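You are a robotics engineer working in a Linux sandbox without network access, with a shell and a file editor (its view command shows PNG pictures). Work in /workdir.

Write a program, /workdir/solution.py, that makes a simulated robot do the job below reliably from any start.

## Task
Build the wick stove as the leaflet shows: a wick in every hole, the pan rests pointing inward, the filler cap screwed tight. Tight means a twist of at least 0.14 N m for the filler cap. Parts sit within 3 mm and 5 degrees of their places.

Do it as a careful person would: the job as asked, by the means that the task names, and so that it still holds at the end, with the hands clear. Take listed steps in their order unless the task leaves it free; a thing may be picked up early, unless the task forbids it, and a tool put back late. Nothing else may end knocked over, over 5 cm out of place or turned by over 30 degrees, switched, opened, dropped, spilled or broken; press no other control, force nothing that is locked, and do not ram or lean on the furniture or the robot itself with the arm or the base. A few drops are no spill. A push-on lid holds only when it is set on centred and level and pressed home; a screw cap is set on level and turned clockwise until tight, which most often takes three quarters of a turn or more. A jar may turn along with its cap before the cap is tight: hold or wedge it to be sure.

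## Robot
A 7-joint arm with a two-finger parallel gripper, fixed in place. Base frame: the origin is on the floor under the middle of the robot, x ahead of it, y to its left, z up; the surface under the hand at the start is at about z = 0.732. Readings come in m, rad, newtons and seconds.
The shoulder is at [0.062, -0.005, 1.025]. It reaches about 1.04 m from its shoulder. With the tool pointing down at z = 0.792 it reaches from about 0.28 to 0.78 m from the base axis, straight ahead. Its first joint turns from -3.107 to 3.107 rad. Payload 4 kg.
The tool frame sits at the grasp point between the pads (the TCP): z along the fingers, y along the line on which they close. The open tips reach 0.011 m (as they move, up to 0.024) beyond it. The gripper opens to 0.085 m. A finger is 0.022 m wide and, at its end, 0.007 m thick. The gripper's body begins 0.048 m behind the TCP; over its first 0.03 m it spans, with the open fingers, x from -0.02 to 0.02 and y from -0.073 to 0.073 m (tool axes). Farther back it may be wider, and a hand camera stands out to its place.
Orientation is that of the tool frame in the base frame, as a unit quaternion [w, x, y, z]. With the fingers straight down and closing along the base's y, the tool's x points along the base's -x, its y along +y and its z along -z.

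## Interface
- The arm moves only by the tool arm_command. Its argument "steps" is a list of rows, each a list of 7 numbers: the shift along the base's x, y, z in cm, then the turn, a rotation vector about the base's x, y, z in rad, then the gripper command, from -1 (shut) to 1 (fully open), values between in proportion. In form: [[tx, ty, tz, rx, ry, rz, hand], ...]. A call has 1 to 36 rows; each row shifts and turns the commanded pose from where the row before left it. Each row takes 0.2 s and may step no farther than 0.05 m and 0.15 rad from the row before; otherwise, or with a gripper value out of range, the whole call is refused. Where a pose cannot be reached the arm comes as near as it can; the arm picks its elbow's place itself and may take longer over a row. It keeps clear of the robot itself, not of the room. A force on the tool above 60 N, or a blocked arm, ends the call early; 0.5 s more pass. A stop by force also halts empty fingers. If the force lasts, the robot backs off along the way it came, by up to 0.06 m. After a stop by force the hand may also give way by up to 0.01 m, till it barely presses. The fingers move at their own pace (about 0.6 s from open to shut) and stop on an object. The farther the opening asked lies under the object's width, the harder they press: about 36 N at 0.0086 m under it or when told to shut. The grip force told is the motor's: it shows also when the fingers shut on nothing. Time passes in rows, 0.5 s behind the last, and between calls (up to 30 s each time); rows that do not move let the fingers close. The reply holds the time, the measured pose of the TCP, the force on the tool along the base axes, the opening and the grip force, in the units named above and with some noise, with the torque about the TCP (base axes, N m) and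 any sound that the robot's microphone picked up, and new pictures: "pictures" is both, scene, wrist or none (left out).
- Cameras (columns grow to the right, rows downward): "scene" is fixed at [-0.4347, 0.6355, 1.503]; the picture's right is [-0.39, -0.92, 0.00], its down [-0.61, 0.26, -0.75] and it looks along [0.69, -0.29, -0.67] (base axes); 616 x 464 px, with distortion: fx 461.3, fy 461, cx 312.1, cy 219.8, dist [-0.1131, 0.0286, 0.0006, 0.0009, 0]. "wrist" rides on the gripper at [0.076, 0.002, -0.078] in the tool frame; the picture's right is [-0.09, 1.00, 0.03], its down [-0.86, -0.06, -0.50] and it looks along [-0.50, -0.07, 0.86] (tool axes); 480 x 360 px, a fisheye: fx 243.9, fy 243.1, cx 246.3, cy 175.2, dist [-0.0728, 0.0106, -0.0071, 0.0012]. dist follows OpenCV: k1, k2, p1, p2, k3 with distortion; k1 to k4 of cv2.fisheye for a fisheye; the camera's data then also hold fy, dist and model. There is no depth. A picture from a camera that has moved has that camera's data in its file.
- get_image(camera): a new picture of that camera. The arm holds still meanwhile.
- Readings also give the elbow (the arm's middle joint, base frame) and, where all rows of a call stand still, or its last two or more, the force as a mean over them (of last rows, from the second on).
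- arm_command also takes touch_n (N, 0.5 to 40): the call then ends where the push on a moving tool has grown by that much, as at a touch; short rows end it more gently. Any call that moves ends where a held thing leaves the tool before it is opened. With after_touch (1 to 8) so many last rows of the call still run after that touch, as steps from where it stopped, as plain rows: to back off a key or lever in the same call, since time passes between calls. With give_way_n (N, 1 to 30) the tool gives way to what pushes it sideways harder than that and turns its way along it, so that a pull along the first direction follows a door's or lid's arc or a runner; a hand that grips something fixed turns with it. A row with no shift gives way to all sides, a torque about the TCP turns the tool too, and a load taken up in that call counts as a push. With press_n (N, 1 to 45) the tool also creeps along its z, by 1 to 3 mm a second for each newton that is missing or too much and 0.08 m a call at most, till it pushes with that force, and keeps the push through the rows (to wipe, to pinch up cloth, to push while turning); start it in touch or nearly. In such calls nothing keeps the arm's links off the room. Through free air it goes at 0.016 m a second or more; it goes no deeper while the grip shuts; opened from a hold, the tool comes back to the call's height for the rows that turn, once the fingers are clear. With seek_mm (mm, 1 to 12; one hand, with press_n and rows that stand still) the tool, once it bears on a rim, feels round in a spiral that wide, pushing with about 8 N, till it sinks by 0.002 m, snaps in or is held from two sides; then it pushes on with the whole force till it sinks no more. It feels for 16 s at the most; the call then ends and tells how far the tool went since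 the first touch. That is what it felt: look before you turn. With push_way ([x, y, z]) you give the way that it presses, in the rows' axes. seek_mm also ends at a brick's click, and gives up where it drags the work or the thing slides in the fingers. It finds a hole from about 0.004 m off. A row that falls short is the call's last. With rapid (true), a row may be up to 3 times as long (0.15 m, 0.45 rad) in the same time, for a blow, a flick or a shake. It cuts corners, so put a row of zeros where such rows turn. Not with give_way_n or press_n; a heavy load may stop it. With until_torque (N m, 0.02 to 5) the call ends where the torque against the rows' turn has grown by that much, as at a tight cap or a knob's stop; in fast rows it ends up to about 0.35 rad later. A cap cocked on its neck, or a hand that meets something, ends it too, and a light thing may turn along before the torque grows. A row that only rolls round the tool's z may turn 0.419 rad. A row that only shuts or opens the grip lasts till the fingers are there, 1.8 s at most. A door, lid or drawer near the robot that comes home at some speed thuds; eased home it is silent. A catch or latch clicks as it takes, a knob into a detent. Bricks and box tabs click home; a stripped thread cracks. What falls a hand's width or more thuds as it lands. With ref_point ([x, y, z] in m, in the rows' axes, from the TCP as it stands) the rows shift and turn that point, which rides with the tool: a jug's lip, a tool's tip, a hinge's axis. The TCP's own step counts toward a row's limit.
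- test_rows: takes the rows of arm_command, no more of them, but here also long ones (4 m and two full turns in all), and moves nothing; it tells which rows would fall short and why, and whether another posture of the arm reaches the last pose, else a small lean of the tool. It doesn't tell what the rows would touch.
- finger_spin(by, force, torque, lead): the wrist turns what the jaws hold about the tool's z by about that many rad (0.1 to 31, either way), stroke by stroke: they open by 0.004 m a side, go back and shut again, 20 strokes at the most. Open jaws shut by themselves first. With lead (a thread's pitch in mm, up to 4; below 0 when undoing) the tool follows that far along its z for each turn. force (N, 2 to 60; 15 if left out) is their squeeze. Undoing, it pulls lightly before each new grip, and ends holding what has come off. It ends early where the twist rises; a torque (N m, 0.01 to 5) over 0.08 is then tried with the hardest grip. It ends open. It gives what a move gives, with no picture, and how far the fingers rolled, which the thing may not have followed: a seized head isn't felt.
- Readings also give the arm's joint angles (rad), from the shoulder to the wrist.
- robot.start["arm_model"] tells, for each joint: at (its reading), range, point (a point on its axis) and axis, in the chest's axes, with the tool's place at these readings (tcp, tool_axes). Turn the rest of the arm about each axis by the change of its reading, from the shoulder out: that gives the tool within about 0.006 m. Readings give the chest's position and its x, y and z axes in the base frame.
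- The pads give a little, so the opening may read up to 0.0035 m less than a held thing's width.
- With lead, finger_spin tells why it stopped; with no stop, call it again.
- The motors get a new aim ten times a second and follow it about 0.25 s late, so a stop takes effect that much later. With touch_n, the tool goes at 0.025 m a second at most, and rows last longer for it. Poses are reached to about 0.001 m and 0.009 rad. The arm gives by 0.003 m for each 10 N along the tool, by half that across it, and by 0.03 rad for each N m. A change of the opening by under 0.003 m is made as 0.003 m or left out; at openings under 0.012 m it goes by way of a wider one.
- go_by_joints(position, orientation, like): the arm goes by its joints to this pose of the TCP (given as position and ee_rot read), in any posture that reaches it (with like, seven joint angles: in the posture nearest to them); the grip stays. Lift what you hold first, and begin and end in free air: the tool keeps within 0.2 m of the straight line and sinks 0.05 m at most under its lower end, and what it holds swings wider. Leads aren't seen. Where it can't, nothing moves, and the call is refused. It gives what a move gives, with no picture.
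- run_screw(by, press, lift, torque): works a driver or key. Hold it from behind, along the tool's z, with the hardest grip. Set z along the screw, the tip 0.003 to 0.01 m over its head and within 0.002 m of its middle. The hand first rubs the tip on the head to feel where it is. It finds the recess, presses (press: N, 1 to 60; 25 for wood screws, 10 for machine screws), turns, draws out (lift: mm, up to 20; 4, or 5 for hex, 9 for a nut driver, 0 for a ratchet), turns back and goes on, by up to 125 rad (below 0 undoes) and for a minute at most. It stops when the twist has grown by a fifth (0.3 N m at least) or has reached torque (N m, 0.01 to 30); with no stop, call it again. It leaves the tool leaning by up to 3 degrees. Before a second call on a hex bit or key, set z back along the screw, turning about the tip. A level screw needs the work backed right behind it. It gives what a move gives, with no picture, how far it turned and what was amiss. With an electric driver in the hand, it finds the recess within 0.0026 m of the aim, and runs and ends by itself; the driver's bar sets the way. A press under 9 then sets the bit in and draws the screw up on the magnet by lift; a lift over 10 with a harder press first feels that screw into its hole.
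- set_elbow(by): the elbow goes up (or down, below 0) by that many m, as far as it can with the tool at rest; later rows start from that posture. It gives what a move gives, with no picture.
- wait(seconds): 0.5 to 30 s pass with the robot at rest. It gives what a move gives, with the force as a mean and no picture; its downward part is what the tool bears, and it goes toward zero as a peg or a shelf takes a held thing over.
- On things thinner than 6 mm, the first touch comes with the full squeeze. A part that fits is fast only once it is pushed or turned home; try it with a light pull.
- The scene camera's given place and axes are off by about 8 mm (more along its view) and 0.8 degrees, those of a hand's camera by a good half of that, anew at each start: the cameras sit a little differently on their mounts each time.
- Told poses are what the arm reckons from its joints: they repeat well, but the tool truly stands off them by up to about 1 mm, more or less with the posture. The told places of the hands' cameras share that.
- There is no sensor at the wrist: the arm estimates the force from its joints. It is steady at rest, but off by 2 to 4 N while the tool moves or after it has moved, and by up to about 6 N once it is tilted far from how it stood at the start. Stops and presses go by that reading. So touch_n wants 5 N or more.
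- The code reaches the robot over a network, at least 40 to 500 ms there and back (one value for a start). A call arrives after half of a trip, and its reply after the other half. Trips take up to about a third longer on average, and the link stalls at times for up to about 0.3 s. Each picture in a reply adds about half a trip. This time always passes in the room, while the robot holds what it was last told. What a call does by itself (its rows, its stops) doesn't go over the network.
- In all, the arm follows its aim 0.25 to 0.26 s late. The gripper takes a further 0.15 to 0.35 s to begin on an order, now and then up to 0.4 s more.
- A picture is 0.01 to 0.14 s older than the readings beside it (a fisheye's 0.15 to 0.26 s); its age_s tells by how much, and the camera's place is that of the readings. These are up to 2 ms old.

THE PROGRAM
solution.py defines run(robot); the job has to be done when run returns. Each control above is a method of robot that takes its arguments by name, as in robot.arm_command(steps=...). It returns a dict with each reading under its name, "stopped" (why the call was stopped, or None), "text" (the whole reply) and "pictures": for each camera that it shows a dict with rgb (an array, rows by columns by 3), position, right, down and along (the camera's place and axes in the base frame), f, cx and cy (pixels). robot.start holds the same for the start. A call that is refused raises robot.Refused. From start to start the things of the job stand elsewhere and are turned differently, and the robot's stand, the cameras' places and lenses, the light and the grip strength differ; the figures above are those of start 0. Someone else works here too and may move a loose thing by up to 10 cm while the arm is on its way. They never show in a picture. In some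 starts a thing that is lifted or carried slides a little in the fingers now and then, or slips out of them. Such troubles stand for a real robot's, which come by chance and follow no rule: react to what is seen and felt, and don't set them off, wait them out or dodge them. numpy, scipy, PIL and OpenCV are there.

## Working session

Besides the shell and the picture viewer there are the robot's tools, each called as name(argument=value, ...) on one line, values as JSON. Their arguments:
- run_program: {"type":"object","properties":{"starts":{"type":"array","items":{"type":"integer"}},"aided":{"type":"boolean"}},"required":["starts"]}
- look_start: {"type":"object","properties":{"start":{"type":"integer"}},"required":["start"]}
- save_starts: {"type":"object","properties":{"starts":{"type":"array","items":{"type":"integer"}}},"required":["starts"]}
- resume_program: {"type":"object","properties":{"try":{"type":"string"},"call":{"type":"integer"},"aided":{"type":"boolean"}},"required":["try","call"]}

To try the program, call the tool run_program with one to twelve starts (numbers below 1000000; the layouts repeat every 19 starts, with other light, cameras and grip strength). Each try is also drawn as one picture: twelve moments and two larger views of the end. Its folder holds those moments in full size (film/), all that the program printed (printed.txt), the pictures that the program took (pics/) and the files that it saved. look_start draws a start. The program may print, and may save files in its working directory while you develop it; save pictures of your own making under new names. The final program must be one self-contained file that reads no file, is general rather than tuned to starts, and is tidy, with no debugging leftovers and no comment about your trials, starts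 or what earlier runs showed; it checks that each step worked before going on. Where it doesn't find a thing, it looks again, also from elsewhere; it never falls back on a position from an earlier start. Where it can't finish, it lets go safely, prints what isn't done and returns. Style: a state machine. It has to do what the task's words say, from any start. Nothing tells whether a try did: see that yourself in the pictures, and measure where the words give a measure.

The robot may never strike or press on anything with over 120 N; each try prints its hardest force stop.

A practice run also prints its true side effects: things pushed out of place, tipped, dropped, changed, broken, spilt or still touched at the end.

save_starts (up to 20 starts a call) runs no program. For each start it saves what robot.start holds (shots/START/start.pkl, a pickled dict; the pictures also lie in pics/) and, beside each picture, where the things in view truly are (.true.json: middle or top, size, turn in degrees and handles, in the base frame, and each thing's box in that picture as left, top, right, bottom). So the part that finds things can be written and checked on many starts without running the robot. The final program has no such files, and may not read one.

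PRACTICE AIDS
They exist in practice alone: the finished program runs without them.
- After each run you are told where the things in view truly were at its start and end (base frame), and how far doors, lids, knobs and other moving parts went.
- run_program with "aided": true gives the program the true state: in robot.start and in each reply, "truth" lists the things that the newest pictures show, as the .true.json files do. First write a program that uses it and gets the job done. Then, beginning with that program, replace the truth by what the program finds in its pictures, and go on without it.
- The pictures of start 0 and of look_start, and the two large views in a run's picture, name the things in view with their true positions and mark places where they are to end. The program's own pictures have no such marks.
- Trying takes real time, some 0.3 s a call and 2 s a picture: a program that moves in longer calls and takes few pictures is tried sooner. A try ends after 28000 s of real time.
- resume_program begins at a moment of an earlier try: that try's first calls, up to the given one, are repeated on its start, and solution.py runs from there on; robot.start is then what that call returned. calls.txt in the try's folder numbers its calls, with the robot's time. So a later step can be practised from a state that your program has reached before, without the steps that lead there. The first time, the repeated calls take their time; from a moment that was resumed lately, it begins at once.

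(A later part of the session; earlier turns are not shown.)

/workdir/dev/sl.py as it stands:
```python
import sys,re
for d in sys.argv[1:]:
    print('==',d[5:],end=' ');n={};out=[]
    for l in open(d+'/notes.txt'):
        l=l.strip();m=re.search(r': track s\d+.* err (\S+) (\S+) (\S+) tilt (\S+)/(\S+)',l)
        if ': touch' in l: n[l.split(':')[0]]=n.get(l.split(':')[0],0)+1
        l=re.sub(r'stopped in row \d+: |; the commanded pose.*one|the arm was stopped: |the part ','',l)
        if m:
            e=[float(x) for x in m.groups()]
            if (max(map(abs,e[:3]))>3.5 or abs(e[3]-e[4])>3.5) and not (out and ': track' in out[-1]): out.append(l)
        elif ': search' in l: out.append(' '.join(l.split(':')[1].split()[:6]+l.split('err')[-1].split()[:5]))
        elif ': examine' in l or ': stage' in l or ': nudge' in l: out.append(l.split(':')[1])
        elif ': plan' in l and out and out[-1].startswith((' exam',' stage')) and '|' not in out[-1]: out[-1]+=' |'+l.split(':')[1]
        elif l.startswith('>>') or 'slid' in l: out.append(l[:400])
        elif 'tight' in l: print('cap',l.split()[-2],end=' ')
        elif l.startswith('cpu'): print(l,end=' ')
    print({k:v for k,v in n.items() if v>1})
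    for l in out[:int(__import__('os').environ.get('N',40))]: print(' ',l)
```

```bash
cd /workdir && ls && ls runs | tail -30 && wc -l src/* && N=60 python3 dev/sl.py runs/026_start225
```

```text
build.sh
dev
pics
runs
shots
solution.py
src
start0
017_start6
017_start7
017_start8
018_start100
018_start101
018_start102
018_start103
018_start104
018_start105
018_start106
018_start107
018_start108
018_start109
018_start110
018_start111
019_start101
019_start107
019_start110
019_start4
020_start110
026_start101
026_start211
026_start213
026_start225
026_start227
026_start238
026_start243
026_start257
026_start270
026_start280
   157 src/a_head.py
   205 src/b_shot.py
   259 src/c_shape.py
   241 src/d_find.py
   137 src/e_arm.py
   334 src/f_plan.py
   650 src/g_job.py
    61 src/y_debug.py
  2044 total
== 026_start225 cap 18.88 cpu 1398 {}
  >> wide sleeve, carry: the held thing left the tool s58 c303
  search s71 c333 1.31 0.75 0.67 wide sleeve: search s71 c333
   examine s75 c341 0.44 48.11 | plan s75 c341 2.86 36.00 54.00 3.50
  >> wide sleeve, pick: is not in the fingers s76 c351
  search s91 c385 1.26 0.71 0.68 wide sleeve: search s91 c385
   examine s95 c393 0.44 47.91 | plan s95 c393 3.57 44.00 47.86 3.50
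  >> wide sleeve, pick: is not in the fingers s96 c405
  search s109 c437 1.21 0.74 0.73 wide sleeve: search s109 c437
   examine s113 c445 0.42 48.34 | plan s113 c445 4.02 48.00 42.00 3.50
  >> wide sleeve, pick: is not in the fingers s114 c452
  search s127 c483 1.33 0.72 0.66 wide sleeve: search s127 c483
   examine s131 c491 0.43 47.77 | plan s131 c491 3.88 48.00 42.00 3.50
  >> wide sleeve, pick: is not in the fingers s132 c501
  search s145 c532 1.28 0.64 0.59 wide sleeve: search s145 c532
   examine s149 c540 0.46 47.80 | plan s149 c540 3.48 40.00 50.00 3.50
  >> wide sleeve, pick: the fingers met something on the way in s150 c549
  search s163 c579 1.36 0.76 0.76 wide sleeve: search s163 c579
   examine s167 c587 0.45 47.82 | plan s167 c587 3.53 44.00 53.02 3.50
  >> wide sleeve, pick: is not in the fingers s168 c592
  search s181 c624 1.40 0.86 0.63 wide sleeve: search s181 c624
   examine s185 c632 0.44 48.56 | plan s185 c632 3.12 36.00 54.00 3.50
  >> wide sleeve, pick: is not in the fingers s186 c641
  search s199 c672 1.46 0.67 0.62 wide sleeve: search s199 c672
   examine s203 c680 0.44 48.02 | plan s203 c680 3.49 44.00 46.00 3.50
  >> wide sleeve, pick: is not in the fingers s204 c691
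  search s217 c722 1.38 0.72 0.60 wide sleeve: search s217 c722
   examine s221 c730 0.48 48.07 | plan s221 c730 3.10 40.00 51.62 3.50
  >> wide sleeve, pick: is not in the fingers s222 c735
  search s235 c767 1.33 0.85 0.73 wide sleeve: search s235 c767
   examine s239 c775 0.49 48.12 | plan s239 c775 2.80 36.00 54.00 3.50
  >> wide sleeve, pick: is not in the fingers s240 c785
  search s253 c818 1.10 0.76 0.75 wide sleeve: search s253 c818
   examine s257 c826 0.47 47.41 | plan s257 c826 3.02 36.00 55.41 3.50
  >> wide sleeve, pick: is not in the fingers s258 c833
  search s271 c863 1.42 0.68 0.63 wide sleeve: search s271 c863
   examine s275 c871 0.48 48.07 | plan s275 c871 2.82 36.00 54.00 3.50
  >> wide sleeve, pick: is not in the fingers s276 c878
  search s289 c909 1.50 0.82 0.65 wide sleeve: search s289 c909
   examine s293 c917 0.52 48.20 | plan s293 c917 2.74 36.00 54.00 3.50
  >> wide sleeve, pick: is not in the fingers s294 c924
  search s307 c955 1.41 0.73 0.72 wide sleeve: search s307 c955
   examine s311 c963 0.48 47.35 | plan s311 c963 2.92 36.00 55.41 3.50
  >> wide sleeve, pick: the force on the tool passed its limit at 75 N (the readings are from after the stop) s312 c968
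  search s325 c999 1.24 0.76 0.75 wide sleeve: search s325 c999
   examine s329 c1007 0.46 47.39 | plan s329 c1007 2.89 36.00 55.41 3.50
  >> wide sleeve, pick: is not in the fingers s330 c1015
  >> Not done: wide sleeve, narrow sleeve, flame spreader, wind shield, pan rest 1, pan rest 2, pan rest 3 s330 c1019
```

```bash
cd /workdir && cat src/g_job.py
```

```text
# ---------------------------------------------------------------- the job

class State(Enum):
    CALIBRATE = auto()
    SURVEY = auto()
    SEARCH = auto()
    EXAMINE = auto()
    CHOOSE = auto()
    NUDGE = auto()
    LOCATE = auto()
    PICK = auto()
    CARRY = auto()
    SIGHT = auto()
    SEAT = auto()
    RELEASE = auto()
    INSPECT = auto()
    STRAIGHTEN = auto()
    TIGHTEN = auto()
    RECOVER = auto()
    FINISH = auto()
    DONE = auto()


class Job:
    """The state machine: each state is a method that returns the next state."""

    PATIENCE = 16            # setbacks with one part before the job is given up

    def __init__(self, robot):
        self.robot, self.arm = robot, Arm(robot)
        self.bench = None
        self.steps = leaflet()
        self.area = None     # the piece of the bench that the work took up at first
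        self.outset = []     # the pictures of the first survey
        self.overview = []   # those of the last survey
        self.suspects = []   # where a part that is missing may be
        self.part = None     # the thing to be fitted next
        self.stroke = None   # how it is pushed, if it cannot be taken where it is
        self.grip = None     # how it is taken
        self.spin = None     # its turn where it is taken, later its turn on the seat
        self.held = None     # its pose in the tool frame, while it is held
        self.looks = 0       # how often its seat is still to be looked at, should it go missing
        self.setbacks = 0    # since the last part was fitted
        self.straightened = 0
        self.tight = False

    def run(self):
        state = State.CALIBRATE
        while state is not State.DONE:
            try:
                state = getattr(self, state.name.lower())()
            except (Trouble, self.robot.Refused) as trouble:
                print(f"{self.step.name if self.steps else 'stove'}, {state.name.lower()}: {trouble}")
                self.setbacks += 1
                if state is State.FINISH:
                    state = State.DONE
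                else:
                    state = State.RECOVER if self.setbacks < self.PATIENCE + 3 else State.FINISH
        left = [step.name for step in self.steps if step.final]
        print("Not done: " + ", ".join(left) if left else "The stove is built.")

    @property
    def step(self):
        return self.steps[0]

    @property
    def seat_pose(self):
        return self.bench.tank.pose @ self.step.seat

    # ------------------------------------------------------------ moving and looking

    def go(self, goal):
        """Takes the tool to goal, as low as the things on the way allow."""
        arm = self.arm
        points = hand_points(round(arm.gap, 3))[::2]
        arm.pivot = np.zeros(3)
        if self.held:
            points = np.vstack([points, self.held.apply(self.step.kind.points)])
            arm.pivot = self.held.p
        things = self.bench.things() if self.bench else []
        far = level_distance(goal.p, arm.pose.p) > 0.12 or goal.R[:, 2] @ arm.pose.R[:, 2] < 0.85
        if far and not self.held:
            arm.raise_elbow()
        floor = (self.bench.level if self.bench else BENCH_GUESS) + (0.12 if far else 0.02)
        for height in min(goal.p[2], arm.pose.p[2]) + np.arange(0, 0.4, 0.02):
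            route = arm.route(goal, height)
            swept = (pose.apply(points) for pose in route[1][::-2])
            if all(p[:, 2].min() > floor and clearances(p, things).min(initial=1) > 0.02 for p in swept):
                break
        arm.follow(route)

    def look(self, target, distance, yaw, pitch=0.0):
        """A picture of target from so far beyond the TCP; from farther where there is no room, or others' things may stand."""
        arm, points = self.arm, hand_points(round(self.arm.opening, 3))
        distance += np.clip(-1.5 * self.area.depth(target), 0, 0.2)
        for more in np.arange(0, 0.2, 0.02):
            pose = arm.view(target, np.array([0.015, 0, distance + more]), arm.allowed(target, yaw), pitch)
            if clearances(pose.apply(points), self.bench.things()).min() > 0.015 and arm.stretch(pose) > FOLD:
                break
        self.go(pose)
        return arm.shoot()

    def overlook(self, azimuth, radius, level):
        """A picture of the bench from high above a place, given by its direction and distance from the shoulder."""
        place = at_height(self.arm.shoulder + radius * heading(azimuth), level + 0.30)
        self.go(self.arm.within_reach(Pose(place, pointing_down(azimuth + np.pi / 2, -8 * DEG)), place))
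        return self.arm.shoot()

    def measure_tank(self, shots, others=()):
        """Brings the tank's pose up to date. Tells whether the pictures show it near where it was."""
        tank = self.bench.tank
        match = Match(TANK, tank.pose, shots, self.bench.things()[1:] + list(others))
        if match.weight < 20:
            return False
        pose, score = match.best(freedom(0.0015, yaw=0.01), caution=1 / match.weight)
        note("tank", pose, score, match.weight)
        if score > 0.4:
            tank.pose = pose
        return score > 0.4

    def find_tank(self):
        """Makes sure of the tank from above, and finds it anew if it has been moved."""
        tank, was = self.bench.tank, self.bench.tank.pose

        def view(side):
            return self.look(tank.middle, 0.27 + 0.1 * bool(self.held), self.arm.azimuth(tank.middle) + side * DEG)

        for side in (90, -90, 150):
            shot = view(side)
            if self.measure_tank([shot]):
                if level_distance(tank.pose.p, was.p) < 0.003:
                    tank.pose = was
                return
            for _, rim in find(TANK_RIM, [shot], was.p, 0.1, 1)[:1]:
                tank.pose = upright(rim.pose.p, was.yaw)
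                shots = [view(side), view(side + 180)]
                tank.pose = face_neck(shots, tank.pose, 1 * DEG)
                if self.measure_tank(shots):
                    return
            tank.pose = was
        raise Trouble("the tank is not to be seen")

    # ------------------------------------------------------------ getting to know the bench

    def glimpse_tank(self):
        """Roughly where the tank's top is: by the fixed camera, or else by the hand's."""
        around = at_height(self.arm.shoulder, BENCH_GUESS + BODY[1])
        spot = spot_tank(Shot(self.robot.get_image(camera="scene")["pictures"]["scene"]), around, 0.9)
        if spot is not None and self.setbacks % 3 < 2:
            return spot
        first = self.arm.azimuth(self.robot.start["position"])
        for azimuth in np.clip(first + np.array([0, -25, 25, -50, 50]) * DEG, -110 * DEG, 110 * DEG):
            spot = spot_tank(self.overlook(azimuth, 0.55, BENCH_GUESS + 0.02), around + 0.55 * heading(azimuth), 0.25)
            if spot is not None:
                return spot
        raise Trouble("the tank is not to be seen")

    def calibrate(self):
        """Finds the tank, and by its holes the bench's height and the error of the camera's mount."""
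        arm, spot = self.arm, self.glimpse_tank()
        azimuth, tank, mount, shots, sightings, miss = arm.azimuth(spot), None, np.zeros(6), [], [], 1.0
        way = -DEG if self.setbacks % 2 == 0 else DEG
        for side, aim, pitch, roll in [(30, (0.03, 0, 0.22), 0, 0), (60, (0.01, 0, 0.13), 0, 0),
                                       (110, (0.04, 0, 0.14), -25, 0), (150, (0.03, 0.06, 0.13), 0, 0),
                                       (195, (0.03, 0, 0.15), 20, 0), (240, (0.03, -0.06, 0.13), 0, 0),
                                       (280, (0.03, 0, 0.15), 0, -22), (320, (0.06, 0, 0.13), 0, 0)]:
            self.go(arm.view(spot + UP * 0.02, np.array(aim), azimuth + side * way, pitch * DEG, roll * DEG))
            shot = arm.shoot().correct(mount)
            shots.append(shot)
            if tank is None:
                spot = spot_tank(shot, spot, 0.13)
                tank = spot is not None and match_holes(shot, upright(spot - UP * BODY[1]), 0.02)
            here = tank and match_holes(shot, tank, 0.015)
            if not here:
                raise Trouble("the tank's holes are not to be seen")
            seen = hole_sightings(shot, here)
            if seen:
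                sightings.append((shot, seen))
            if len(sightings) > 1:
                mount, tank, miss = fit_mount(sightings, tank, mount)
        if len(sightings) < 5 or miss > 0.4:
            raise Trouble("the views of the tank do not agree")
        burner = tank.apply(circle(0.055, SEAT[1], 36))
        grey = np.median(np.vstack([shot.correct(mount).colours(burner)[0] for shot in shots]), 0)
        arm.mount, arm.white = mount, grey / grey.mean()
        for shot in shots:
            shot.rgb /= arm.white
        tank = face_neck(shots, tank, 45 * DEG)
        self.bench = Bench(tank)
        note("cal", tank, miss)
        self.setbacks = 0
        return State.SURVEY

    def survey(self):
        """Goes over the whole bench, from new places after a setback, and lists what stands on it."""
        bench = self.bench
        wanted = Counter(step.kind for step in self.steps)
        self.arm.grip(FULL_GAP)
        if self.overview:
            self.find_tank()
            wanted = Counter(thing.kind for thing in bench.loose if not bench.is_stray(thing))
        wanted[BOTTLE] = 4
        middle = self.arm.azimuth(bench.tank.pose.p) + (0, 7, -7)[self.setbacks % 3] * DEG
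        radii = (0.40, 0.60) if self.setbacks % 4 < 2 else (0.33, 0.66)
        shots = [self.overlook(middle + side * DEG, radii[0], bench.level) for side in (40, 20, 0, -20, -40)]
        shots += [self.overlook(middle + side * DEG, radii[1], bench.level) for side in range(-45, 46, 15)]
        self.outset, self.overview, bench.loose = self.outset or shots, shots, []
        for kind, least in LEAST_RATING.items():
            found = find(kind, shots, bench.tank.pose.p, 0.6, wanted[kind] + 3, bench.things()) if wanted[kind] else []
            for rating, thing in found:
                if len(bench.waiting(kind)) < wanted[kind] and rating > least and bench.is_free(thing):
                    note("survey " + kind.name, thing.pose, rating, kind=kind)
                    bench.loose.append(thing)
            if kind in RACKS:
                bench.place_rack(kind, complete=len(bench.waiting(kind)) == sum(step.kind is kind for step in leaflet()))
        self.area = self.area or bench.area()
        return State.SEARCH

    def promise(self, rating, thing):
        """How likely thing is to be the missing part: less so far from the work, or if it lay there before the work began."""
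        bench = self.bench
        if bench.is_known(thing) or not 0.25 < level_distance(thing.middle, self.arm.shoulder) < 0.95:
            return 0.0
        if bench.homes and bench.is_stray(thing):
            before = refine(thing.kind, [thing.pose], self.outset, partial(Match, thing.kind), [freedom(0.001, 0.001, 0.02)])
            rating -= max(before[0][0] - 0.6 * rating, 0)
        return rating / LEAST_RATING[thing.kind] + min(self.area.depth(thing.middle) + 0.1, 0)

    def search(self):
        """Where a part is missing, lists the places at which the survey's pictures may show it."""
        bench, kind = self.bench, self.step.kind
        guesses = [bench.seated(step).pose for step in self.steps if step.kind is kind]
        if len(bench.waiting(kind)) >= len(guesses):
            return State.CHOOSE
        guesses += [thing.pose for _, thing in find(kind, self.overview, bench.tank.pose.p, 0.6, len(guesses))[:15]]
        found = fit_fallen(kind, guesses + fallen_guesses(kind, self.overview, bench), self.overview, bench)
        found = best_of([(self.promise(rating, thing), thing) for rating, thing in found[:40]], 4 + self.setbacks // 2)
        note("search", found[0][1].pose if found else bench.tank.pose, *(rating for rating, _ in found[:5]), kind=kind)
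        self.suspects = [thing for promise, thing in found if promise > 0.5]
        return State.EXAMINE

    def examine(self):
        """Looks from four sides at the next place where the part may be."""
        arm, bench, kind = self.arm, self.bench, self.step.kind
        if not self.suspects:
            return State.CHOOSE
        suspect, arm.opening = self.suspects.pop(0), FULL_GAP
        with bench.assuming(suspect):
            shots = [self.look(suspect.middle, 0.10 + 0.7 * kind.size, arm.azimuth(suspect.middle) + side * DEG, -8 * DEG)
                     for side in (45, 135, 225, 315)]
        guesses = [pose @ Pose(UP * slide) for pose in (suspect.pose, suspect.pose @ kind.flip) for slide in (0, -0.005, 0.005)]
        rating, thing = fit_fallen(kind, guesses, shots, bench)[0]
        note("examine", thing.pose, rating, thing.middle[2] * 1000 - bench.level * 1000, kind=kind)
        if rating < SURE_RATING[kind]:
            seats = [step for step in self.steps if step.kind is kind and bench.seated(step).is_about(suspect)]
            thing = fit_seated(seats[0], shots, bench) if seats else None
        if thing and not bench.is_known(thing):
            bench.loose.append(bench.laid_flat(squared(thing)))
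            self.suspects = []
        return State.EXAMINE

    # ------------------------------------------------------------ taking a part

    def planner(self, part=None):
        return Planner(self.arm, self.bench, part or self.part, slack=bool(self.held))

    def put_aside(self, places, cost, limit=np.inf):
        """Puts in a step that sets the part down for a new grip, if one costs less than limit."""
        costs = [cost(place) for place in places]
        if min(costs, default=np.inf) < limit:
            self.steps.insert(0, places[np.argmin(costs)])
            note("stage", self.seat_pose, min(costs), *self.step.seat.p, self.step.seat.tilt / DEG)

    def choose(self):
        """Picks out the part for the next step: a stray one first, and of the pan rests the one that is hardest to fit."""
        if not self.steps or self.setbacks >= self.PATIENCE:
            return State.FINISH
        bench, kind = self.bench, self.step.kind
        parts = sorted(bench.waiting(kind), key=lambda part: level_distance(part.pose.p, self.arm.shoulder))
        if not parts:
            raise Trouble("no such part is to be seen")
        if kind is REST or any(map(bench.is_stray, parts)):
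            costs = np.array([[min(planner.plan(planner.part, step)[0], 99) for step in self.steps if step.kind is kind]
                              for planner in map(self.planner, parts)])
            first, seat = max(zip(*linear_sum_assignment(costs)), key=lambda pair: (bench.is_stray(parts[pair[0]]), costs[pair]))
            self.steps.insert(0, self.steps.pop(seat))
            parts.insert(0, parts.pop(first))
        for planner in map(self.planner, parts):
            self.part, direct = planner.part, planner.plan(planner.part, self.step)[0]
< truncated lines 290-347 >
...    arm.line(before)
        arm.settle(before, 0.001)
        if arm.line(stance, step=0.005, touch_n=8) and not arm.pose.near(stance, 0.002, 0.03):
            arm.line(before, step=0.008)
            raise Trouble("the fingers met something on the way in")
        arm.settle(stance, 0.0007)
        spare = stance.apply(hand_points(grip.opening))[:, 2].min() - self.bench.level
        if spare < 0.002:    # only a touch tells the bench's height well enough for so low a grip
            arm.line(stance.shifted(-UP * 0.006), step=0.001, touch_n=6)
            stance = stance.raised_to(arm.pose.p[2] + spare)
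        arm.grip(0.0)
        self.held = grip.pose.inverse().shifted(-stance.local(arm.pose.p) * [1, 0, 1])
        self.check_grip()
        self.bench.misses.pop()

    def pick(self):
        bench, part = self.bench, self.part
        self.take_hold()
        bench.loose.remove(part)
        if not bench.is_stray(part):
            bench.homes.append(Thing(part.kind, upright(part.pose.p, part.pose.yaw)))
        self.arm.line((part.pose @ self.spin @ self.grip.pose).shifted(UP * LIFT), step=0.008)
        self.check_grip()
        return State.CARRY

    @property
    def holding(self):
        return self.held is not None and max(0.6 * self.grip.width - 0.001, 0.001) < self.arm.gap < self.grip.width + 0.005

    @property
    def by_edges(self):
        """Whether a pan rest is held by its narrow sides, where it swings easily."""
        return self.step.kind is REST and self.grip.width > 0.01

    def check_grip(self):
        if not self.holding:
            raise Trouble("the part is not in the fingers")

    def let_slide(self, by):
        """Takes note that the part hangs so much lower in the fingers."""
        self.held = self.held.shifted(-by * self.arm.pose.R[2])

    def track(self, shot):
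        """Checks the grip, and follows an upright, round part where the picture shows that it has slid or swung."""
        self.check_grip()
        tool, kind, pose = self.arm.pose, self.step.kind, self.arm.pose @ self.held
        note("track", pose, kind=kind)
        if kind is REST or not pose.stands:
            return
        contact, axis = pose.apply(self.grip.contact), tool.R[:, 1]

        def fit(slide, swing):
            guess = Pose(contact - UP * slide, turn(axis * swing)) @ pose.shifted(-contact)
            free = np.vstack([freedom(0.0005, 0.0007, 0.006), np.r_[0, 0, 0, 0.03 * bool(swing) * axis]])
            match = Match(kind, guess, [shot], self.bench.things(), held=True)
            return match.best(free, contact, rounds=4, count=64, caution=0.005)[::-1]

        slides = [fit(slide, 0) for slide in np.arange(0, 0.025, 0.002)]
        still, (sliding, slid) = slides[0][0], best_of(slides)[0]
        swinging, swung = best_of([fit(0, swing * DEG) for swing in (-24, -16, -10, -5, 5, 10, 16, 24)])[0]
        slide = pose.p[2] - slid.p[2]
        if swinging > max(still + 0.06, sliding + 0.03):
            self.held = tool.inverse() @ swung
            note("slid round", swung, swinging - still, kind=kind)
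        elif slide > 0.003 and sliding > still + 5 * slide:
            self.let_slide(slide - 0.001)
            note("slid", slid, sliding - still, kind=kind)

    # ------------------------------------------------------------ fitting a part

    def over_seat(self, height):
        """The tool's pose that holds the part so far above its seat."""
        return (self.seat_pose @ self.spin @ self.held.inverse()).shifted(UP * height)

    def above_seat(self):
        return (self.arm.pose @ self.held).p[2] - self.seat_pose.p[2]

    def delivery(self, step):
        """The cost of setting the part that is held on this step's seat, and its turn there."""
        return self.planner().best_stance(self.bench.seated(step), self.held.inverse(), self.grip.width + 0.002, step.hover)

    def approach(self):
        """Goes to above the seat, the last of the way gently."""
        cost, self.spin = self.delivery(self.step)
        if cost == np.inf:
            raise Trouble("the hand cannot get at the seat")
        self.go(self.over_seat(self.step.hover + 0.02))
        self.arm.line(self.over_seat(self.step.hover), step=0.005, touch_n=7)

    def carry(self):
        """Brings the part over its seat, and looks at both until they are in line."""
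        arm, step = self.arm, self.step
        self.approach()
        doubtful = step.on_tank
        for _ in range(5):
            shot = arm.shoot()
            self.track(shot)
            if step.on_tank and not self.measure_tank([shot], [Thing(step.kind, arm.pose @ self.held)]) and doubtful:
                self.find_tank()
                self.approach()
                doubtful = False
            elif arm.pose.near(self.over_seat(step.hover), 0.003, 0.02):
                return State.SIGHT if self.by_edges and step.seat.stands else State.SEAT
            else:
                self.approach()
        raise Trouble("the part does not line up with its seat")

    def sight(self):
        """Finds how a pan rest hangs that is held by its edges, from pictures of its foot clear of the dark socket."""
        arm, seat, matches = self.arm, self.seat_pose, []
        ahead = -np.sign(seat.R[:, 1] @ arm.pose.R[:, 0])
        for offset in ([-0.04, 0, 0.012], [0, 0.015 * ahead, 0.012]):
            self.go(self.over_seat(self.step.hover).shifted(seat.R @ offset))
            shot = arm.shoot()
            matches.append(Match(REST, arm.pose @ self.held, [shot], held=True, top=0.045))
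        self.check_grip()
        pose, offsets = arm.pose @ self.held, level_grid(np.zeros(3), 0.015, 0.0003).reshape(-1, 3) * [0.2, 1, 0]
        scores = sum(match.rate(mover(offsets @ match.pose.R.T)) for match in matches) - 10 * np.abs(offsets[:, 1])
        swing = np.cross(offsets[scores.argmax()], self.grip.contact) / (self.grip.contact @ self.grip.contact)
        note("sight", pose, *(1000 * offsets[scores.argmax()])[:2], scores.max() / 2, kind=REST)
        self.held = self.held @ Pose(self.grip.contact, turn(swing)) @ Pose(-self.grip.contact)
        self.go(self.over_seat(self.step.hover + 0.012))
        return State.SEAT

    def peck(self, offset):
        """Lifts the part off, and lowers it so far beside its seat until it touches."""
        arm = self.arm
        arm.line(arm.pose.shifted(UP * 0.003))
        arm.settle(self.over_seat(self.above_seat()).shifted(offset))
        if not arm.line(self.over_seat(-0.01).shifted(offset), step=0.002, touch_n=6):
            raise Trouble("the part meets nothing where its seat should be")
        note("touch", self.arm.pose, *(1000 * self.seat_pose.local((arm.pose @ self.held).p))[::-1])

    def has_entered(self):
        """Whether the part has got past the rim of its seat; one that seems not to may only have slid."""
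        self.check_grip()
        if self.above_seat() > 0.003 and self.step.kind is not REST:
            self.track(self.arm.shoot())
        elif self.above_seat() > self.step.entry + 0.0025:
            self.let_slide(self.above_seat() - self.step.entry)
            raise Trouble("the part has slid in the fingers")
        if not self.arm.pose.near(self.over_seat(0), np.inf, 4 * DEG):
            raise Trouble("the part has swung in the fingers")
        return self.above_seat() <= max(0.55 * self.step.entry, self.step.entry - 0.006, 0.003)

    def feel_for_seat(self):
        """Pecks, each time where the seat is most likely to be, then feels in spirals. Tells whether the part went in."""
        pecks, spirals, play = 14, [0], 0.0006 if self.step.kind is REST else 0.0011
        if self.step.kind is REST:
            pecks, spirals = (30, []) if self.by_edges else (8, [0, 0.006, -0.005])
        offsets = level_grid(np.zeros(3), 0.004, 0.0002)
        odds = np.exp(-np.linalg.norm(offsets, axis=-1) / 0.0012)
        for _ in range(pecks):
            self.peck(offsets[peaks(blur(odds, 2), 1, 1)[0]])
            if self.has_entered():
                return True
            odds *= 1 - np.exp(-(level_distance(offsets, (self.arm.pose @ self.held).p - self.seat_pose.p) / play) ** 2)
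        for inward in spirals:
            self.peck(inward * self.seat_pose.R[:, 0])
            self.arm.rest(4, press_n=10, seek_mm=5, push_way=[0, 0, -1])
            note("seek", self.arm.pose, self.above_seat() * 1000)
            if self.has_entered():
                return True
        return False

    def seat(self):
        """Lowers the part into its seat and presses it home."""
        self.arm.line(self.over_seat(self.step.entry + 0.002), step=0.005, touch_n=6)
        if not self.feel_for_seat():
            raise Trouble("the part does not go in")
        if self.step.final and self.step.kind is not CAP:
            self.arm.rest(5, press_n=12, push_way=[0, 0, -1])
            note("press", self.arm.pose, self.above_seat() * 1000)
        return State.RELEASE

    def release(self):
        arm, step = self.arm, self.step
        if step.kind is not CAP and step.final:
            arm.line(arm.pose.shifted(UP * 0.002))
        away = (arm.pose @ self.held).R @ self.grip.away
        arm.grip(self.grip.release)
        self.held, arm.pivot = None, np.zeros(3)
        arm.line(arm.pose.shifted(away), step=0.008)
        if step.final:
            self.looks = 2
            return State.INSPECT
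        self.suspects = [self.bench.seated(self.steps.pop(0))]
        self.setbacks += 1
        return State.EXAMINE

    def inspect(self):
        """Looks from two sides whether the part sits in its place."""
        arm, bench, step = self.arm, self.bench, self.step
        self.looks -= 1
        arm.opening = max(arm.opening, 0.06)
        part, yaw = bench.seated(step), yaw_of(arm.pose.R)
        side = (80 if arm.twist(arm.pose) < 70 * DEG else -80) * DEG
        with bench.assuming(part):
            shots = [self.look(part.pose.apply(UP * step.kind.height), 0.10, yaw + angle) for angle in (0, side)]
            if not self.measure_tank(shots):
                self.find_tank()
        part = fit_seated(step, shots, bench)
        if part is None:
            raise Trouble("the part is not to be seen in its place")
        if step.kind is CAP and not self.tight:
            return State.TIGHTEN
        if step.kind is REST and part.pose.tilt > 1.7 * DEG and self.straightened < 2:
            self.part = part
            return State.STRAIGHTEN
        bench.fitted.append(self.steps.pop(0))
        self.setbacks, self.looks, self.straightened, bench.misses = 0, 0, 0, []
        return State.CHOOSE

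    def straighten(self):
        """Sets upright a pan rest that leans as far as the play of its socket lets it."""
        self.straightened += 1
        _, grip, self.spin = self.planner().plan(self.part, self.step)
        if grip is None:
            return State.INSPECT
        self.grip = grip
        self.go(self.arm.within_reach((self.part.pose @ self.spin @ grip.pose).shifted(UP * 0.055)))
        self.take_hold()
        self.arm.settle(self.over_seat(-0.001), 0.0007)
        return State.RELEASE

    def sector(self, place):
        """Where the hand has most room to turn above place: the yaw to begin at, and how far it may go clockwise."""
        yaws = self.arm.azimuth(place) - np.arange(30, 335, 5) * DEG
        points, things = hand_points(0.045), self.bench.things()[1:]
        gaps = np.array([clearances(Pose(place, pointing_down(yaw)).apply(points), things).min() for yaw in yaws])
        options = [(min(gaps[i:i + n + 1].min(), 0.025) * n ** 0.5 - 0.002 * abs(wrap(yaws[i] - yaw_of(self.arm.pose.R))), i, n)
                   for n in (3, 6, 9, 12, 16, 20, 24) for i in range(len(yaws) - n)]
        _, i, n = max(options)
        return yaws[i], n * 5 * DEG

    def tighten(self):
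        """Screws the cap down in strokes, within the sector where the hand has room, until the twist is there."""
        arm, step, grip = self.arm, self.step, grips(CAP)[0].pose
        yaw, stroke = self.sector((self.seat_pose @ grip).p - UP * 0.009)
        note("stroke", arm.pose, stroke / DEG)

        def stance():
            return Pose((self.seat_pose @ grip).p, pointing_down(yaw))

        arm.opening, self.looks, turned = grips(CAP)[0].opening, self.PATIENCE, 0.0
        self.go(stance().shifted(UP * 0.025))
        if arm.line(stance(), step=0.008, touch_n=8):
            raise Trouble("the fingers met something on the way down")
        while turned < 30:
            arm.settle(stance(), 0.0007)
            reply = arm.take(self.robot.finger_spin(by=stroke, force=20, torque=CAP_TWIST, lead=1000 * LEAD))
            arm.opening, rolled = arm.gap, abs(reply["fingers rolled"])
            turned += rolled
            step.seat = step.seat.raised_to(max(step.seat.p[2] - LEAD * rolled / (2 * np.pi), CAP_DOWN))
            if reply["stopped"]:
                break
            back = (yaw - yaw_of(arm.pose.R) + 0.3) % (2 * np.pi) - 0.3
            arm.send([[0, 0, 0, 0, 0, back / 6]] * 6)
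        note("tight", arm.pose, turned, step.seat.p[2] * 1000)
        if "torque asked" not in (reply["stopped"] or ""):
            raise Trouble("the cap is not tight")
        self.tight, step.seat = True, step.seat.raised_to(CAP_DOWN)
        arm.line(arm.pose.shifted(UP * 0.02), step=0.008)
        return State.INSPECT

    # ------------------------------------------------------------ after a trouble, and at the end

    def recover(self):
        """Gets the hand clear, and takes the step up again at the state that suits."""
        arm = self.arm
        arm.rest(2)
        if self.holding:
            arm.line(arm.pose.shifted(UP * np.clip(self.step.hover - self.above_seat(), 0.01, 0.09)), step=0.008)
            if self.step.final and (self.setbacks % 3 == 0 or self.setbacks > self.PATIENCE):
                self.put_aside(self.planner().places_aside(self.steps), lambda place: self.delivery(place)[0])
            return State.CARRY
        if self.held:
            arm.grip(max(self.grip.release, arm.gap + 0.008))
        self.held, arm.pivot = None, np.zeros(3)
        arm.line(arm.within_reach(arm.pose.shifted(UP * 0.04)), step=0.008)
        if self.setbacks >= self.PATIENCE:
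            return State.FINISH
        if self.bench is None:
            return State.CALIBRATE
        if self.looks > 0:
            return State.INSPECT
        if self.suspects:
            return State.EXAMINE
        self.steps = [step for step in self.steps if step.final]
        return State.SURVEY

    def finish(self):
        """Sets down what may still be held, and takes the hand away."""
        arm = self.arm
        if self.holding:
            arm.line(arm.pose.raised_to(self.bench.level), step=0.01, touch_n=6)
            arm.grip(self.grip.release)
        self.held = None
        self.go(arm.pose.raised_to(BENCH_GUESS + 0.33))
        return State.DONE


def run(robot):
    Job(robot).run()
```

```bash
cd /workdir && sed -n 286,350p src/g_job.py; cat src/a_head.py
```

```text
            self.steps.insert(0, self.steps.pop(seat))
            parts.insert(0, parts.pop(first))
        for planner in map(self.planner, parts):
            self.part, direct = planner.part, planner.plan(planner.part, self.step)[0]
            places = planner.places_aside(self.steps) if direct == np.inf or not self.part.pose.stands else []
            self.put_aside(places, partial(planner.detour, self.part, self.step, []), direct)
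            if direct == np.inf and self.step.final:
                self.put_aside(places, partial(planner.detour, self.part, self.step, places))
            if direct < np.inf or not self.step.final:
                return State.LOCATE
            stuck = not (self.part.pose.stands and kind.sunk) and all(planner.plan(self.part, place)[0] == np.inf for place in places)
            self.stroke = stuck and planner.nudge()
            if self.stroke:
                return State.NUDGE
        raise Trouble("the hand cannot get at the part")

    def nudge(self):
        """Pushes a part that the fingers cannot get round into the open."""
        arm, (start, end) = self.arm, self.stroke
        note("nudge", start, *(end.p - start.p), 180 - start.tilt / DEG)
        self.bench.misses.append(start)
        arm.grip(0.0)
        self.go(arm.within_reach(start.shifted(UP * 0.05), start.p))
        if arm.line(start, step=0.005, touch_n=8) and not arm.pose.near(start, 0.003, 0.03):
            raise Trouble("the fingers met something on the way down")
        arm.settle(start, 0.0007)
        arm.line(end, step=0.005, touch_n=8)
        arm.line(arm.pose.shifted(0.1 * (start.p - end.p)))
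        arm.line(arm.pose.shifted(UP * LIFT), step=0.008)
        self.bench.loose.remove(self.part)
        self.setbacks += 1
        return State.SURVEY

    def locate(self):
        """Looks at the part from close by, last from right above the grip."""
        arm, bench, part = self.arm, self.bench, self.part
        _, self.grip, self.spin = self.planner().plan(part, self.step)
        tool, shots = part.pose @ self.spin @ self.grip.pose, []
        note("plan", tool, _, 180 - self.grip.pose.tilt / DEG, 180 - tool.tilt / DEG, self.grip.width * 1000)
        arm.opening = max(self.grip.opening, 0.05)
        free = freedom(0.002, yaw=0.0 if part.pose.stands else 0.02)
        if part.kind is REST and part.pose.stands:
            shots.append(self.look(part.pose.apply([0.01, 0, 0.10]), 0.13, yaw_of(tool.R) + 60 * DEG))
            free = freedom(0.002, 0.0005, 0.015, 0.03)
        self.go(arm.within_reach(tool.shifted(UP * 0.055), tool.p))
        shots.append(arm.shoot())
        pose, score = Match(part.kind, part.pose, shots, bench.things(without=part)).best(free, rounds=12)
        note("locate", pose, score, tint_of(part.kind, pose, shots), kind=part.kind)
        if score * tint_of(part.kind, pose, shots) < (0.2 if bench.is_stray(part) else 0.27):
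            bench.loose.remove(part)
            raise Trouble("the part is not where it was")
        part.pose = pose
        return State.PICK

    def take_hold(self):
        """Brings the open fingers round the part and shuts them."""
        arm, part, grip = self.arm, self.part, self.grip
        stance = part.pose @ self.spin @ grip.pose
        before = stance.shifted((part.pose @ self.spin).R @ grip.away)
        self.bench.misses.append(stance)
        arm.opening = grip.opening
        arm.line(before)
        arm.settle(before, 0.001)
        if arm.line(stance, step=0.005, touch_n=8) and not arm.pose.near(stance, 0.002, 0.03):
            arm.line(before, step=0.008)
"""Builds the wick stove in the leaflet's order.

Filler cap, eight wicks, wide sleeve, narrow sleeve, flame spreader, wind shield, three pan rests.
Lengths are in m and angles in rad. The heights of the parts count from the surface they stand on.
"""
from collections import Counter
from contextlib import contextmanager
from dataclasses import dataclass, replace
from enum import Enum, auto
from functools import cache, cached_property, partial
from itertools import chain, product

import cv2
import numpy as np
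from scipy.optimize import least_squares, linear_sum_assignment
from scipy.spatial import ConvexHull
from scipy.spatial.transform import Rotation

DEG = np.pi / 180
UP = np.array([0.0, 0.0, 1.0])

# The robot
BENCH_GUESS = 0.731
REACH = 0.712            # farthest wrist from the shoulder that leaves the elbow bent
FOLD = 0.228             # nearest wrist to the shoulder
WRIST = 0.310            # from the wrist back to the TCP
FULL_GAP = 0.085
LIFT = 0.036             # straight up, to get a part out of its rack

# The tank: round steps as (radius, top), and its fittings
BODY, SEAT, PLATE, BOSS = (0.114, 0.050), (0.064, 0.062), (0.0455, 0.070), (0.025, 0.080)
HOLE_RING, HOLE_RADIUS = 0.036, 0.0042
FITTING_RING = 0.0942    # the neck lies on the tank's x axis, the sockets between
NECK_TOP, SOCKET_TOP = 0.066, 0.078
SOCKET_ANGLES = np.array([60, 180, 300]) * DEG
LEAD = 0.0027            # of the neck's thread
CAP_DOWN = 0.0535        # the height of the cap's rim when it is screwed home
CAP_TWIST = 0.22         # N m


class Trouble(Exception):
    """A step did not work out."""


# ---------------------------------------------------------------- geometry

def wrap(angle):
    return (angle + np.pi) % (2 * np.pi) - np.pi


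def heading(angle):
    """Level unit vectors for the given angles."""
    angle = np.asarray(angle, float)
    return np.stack([np.cos(angle), np.sin(angle), np.zeros_like(angle)], -1)


def bearing(vector):
    return np.arctan2(vector[..., 1], vector[..., 0])


def level_distance(a, b):
    return np.linalg.norm((np.asarray(a) - b)[..., :2], axis=-1)


def at_height(point, z):
    return np.array([point[0], point[1], z])


def turn(rotation_vector):
    return Rotation.from_rotvec(rotation_vector).as_matrix()


def turn_vector(matrix):
    return Rotation.from_matrix(matrix).as_rotvec()


def pointing_down(yaw, pitch=0.0, roll=0.0):
    """Tool axes with the camera looking toward yaw; pitch swings the fingertips that way too."""
    return turn(UP * yaw) @ turn([0, -pitch, 0]) @ turn([roll, 0, 0]) @ np.diag([-1.0, 1.0, -1.0])


def yaw_of(axes):
    """The turn about the vertical that is left when the tool's lean is taken out."""
    q = Rotation.from_matrix(axes @ np.diag([-1.0, 1.0, -1.0])).as_quat()
    return wrap(2 * np.arctan2(q[2], q[3]))


class Pose:
    """A place and three axes (the columns of R)."""

    def __init__(self, p, R=None):
        self.p = np.array(p, float)
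        self.R = np.eye(3) if R is None else np.array(R, float)

    def __matmul__(self, other):
        return Pose(self.p + self.R @ other.p, self.R @ other.R)

    def inverse(self):
        return Pose(-self.R.T @ self.p, self.R.T)

    def apply(self, points):
        return np.asarray(points) @ self.R.T + self.p

    def local(self, points):
        return (np.asarray(points) - self.p) @ self.R

    def shifted(self, by):
        return Pose(self.p + by, self.R)

    def raised_to(self, z):
        return Pose(at_height(self.p, z), self.R)

    def near(self, other, distance, angle):
        return np.linalg.norm(other.p - self.p) < distance and np.linalg.norm(turn_vector(other.R @ self.R.T)) < angle

    @property
    def yaw(self):
        return bearing(self.R[:, 0])

    @property
    def tilt(self):
        return np.arccos(np.clip(self.R[2, 2], -1, 1))

    @property
    def stands(self):
        return self.tilt < 15 * DEG


def upright(p, yaw=0.0):
    return Pose(p, turn(UP * yaw))


def tool_pose(reply):
    w, x, y, z = reply["ee_rot"]
    return Pose(reply["position"], Rotation.from_quat([x, y, z, w]).as_matrix())


def tip_reach(gap):
    """How far the fingertips stand beyond the TCP at this opening."""
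    return np.interp(gap, [0, 0.022, 0.05, 0.068, 0.085], [0.024, 0.0235, 0.0205, 0.0167, 0.011])


def hand_boxes(gap):
    """The hand as boxes in the tool frame: rows of (x0, x1, y0, y1, z0, z1)."""
    tip, half = tip_reach(gap), gap / 2
    flare = min(half + 0.034, 0.075)
    finger = [(-0.011, 0.011, half, half + 0.007, tip - 0.038, tip),
              (-0.008, 0.008, half, half + 0.012, tip - 0.038, tip - 0.008),
              (-0.018, 0.018, half * 0.8, half + 0.015, tip - 0.05, tip - 0.035),
              (-0.015, 0.015, half * 0.6, flare, tip - 0.06, tip - 0.04),
              (-0.018, 0.018, half * 0.3, (flare + 0.075) / 2, -0.06, tip - 0.055)]
    other = [(x0, x1, -y1, -y0, z0, z1) for x0, x1, y0, y1, z0, z1 in finger]
    body = [(-0.02, 0.02, -0.075, 0.075, -0.10, -0.048), (-0.045, 0.045, -0.045, 0.045, -0.26, -0.078)]
    camera = [(0.045, 0.108, -0.028, 0.028, -0.14, -0.062)]
    return np.array(finger + other + body + camera)
```

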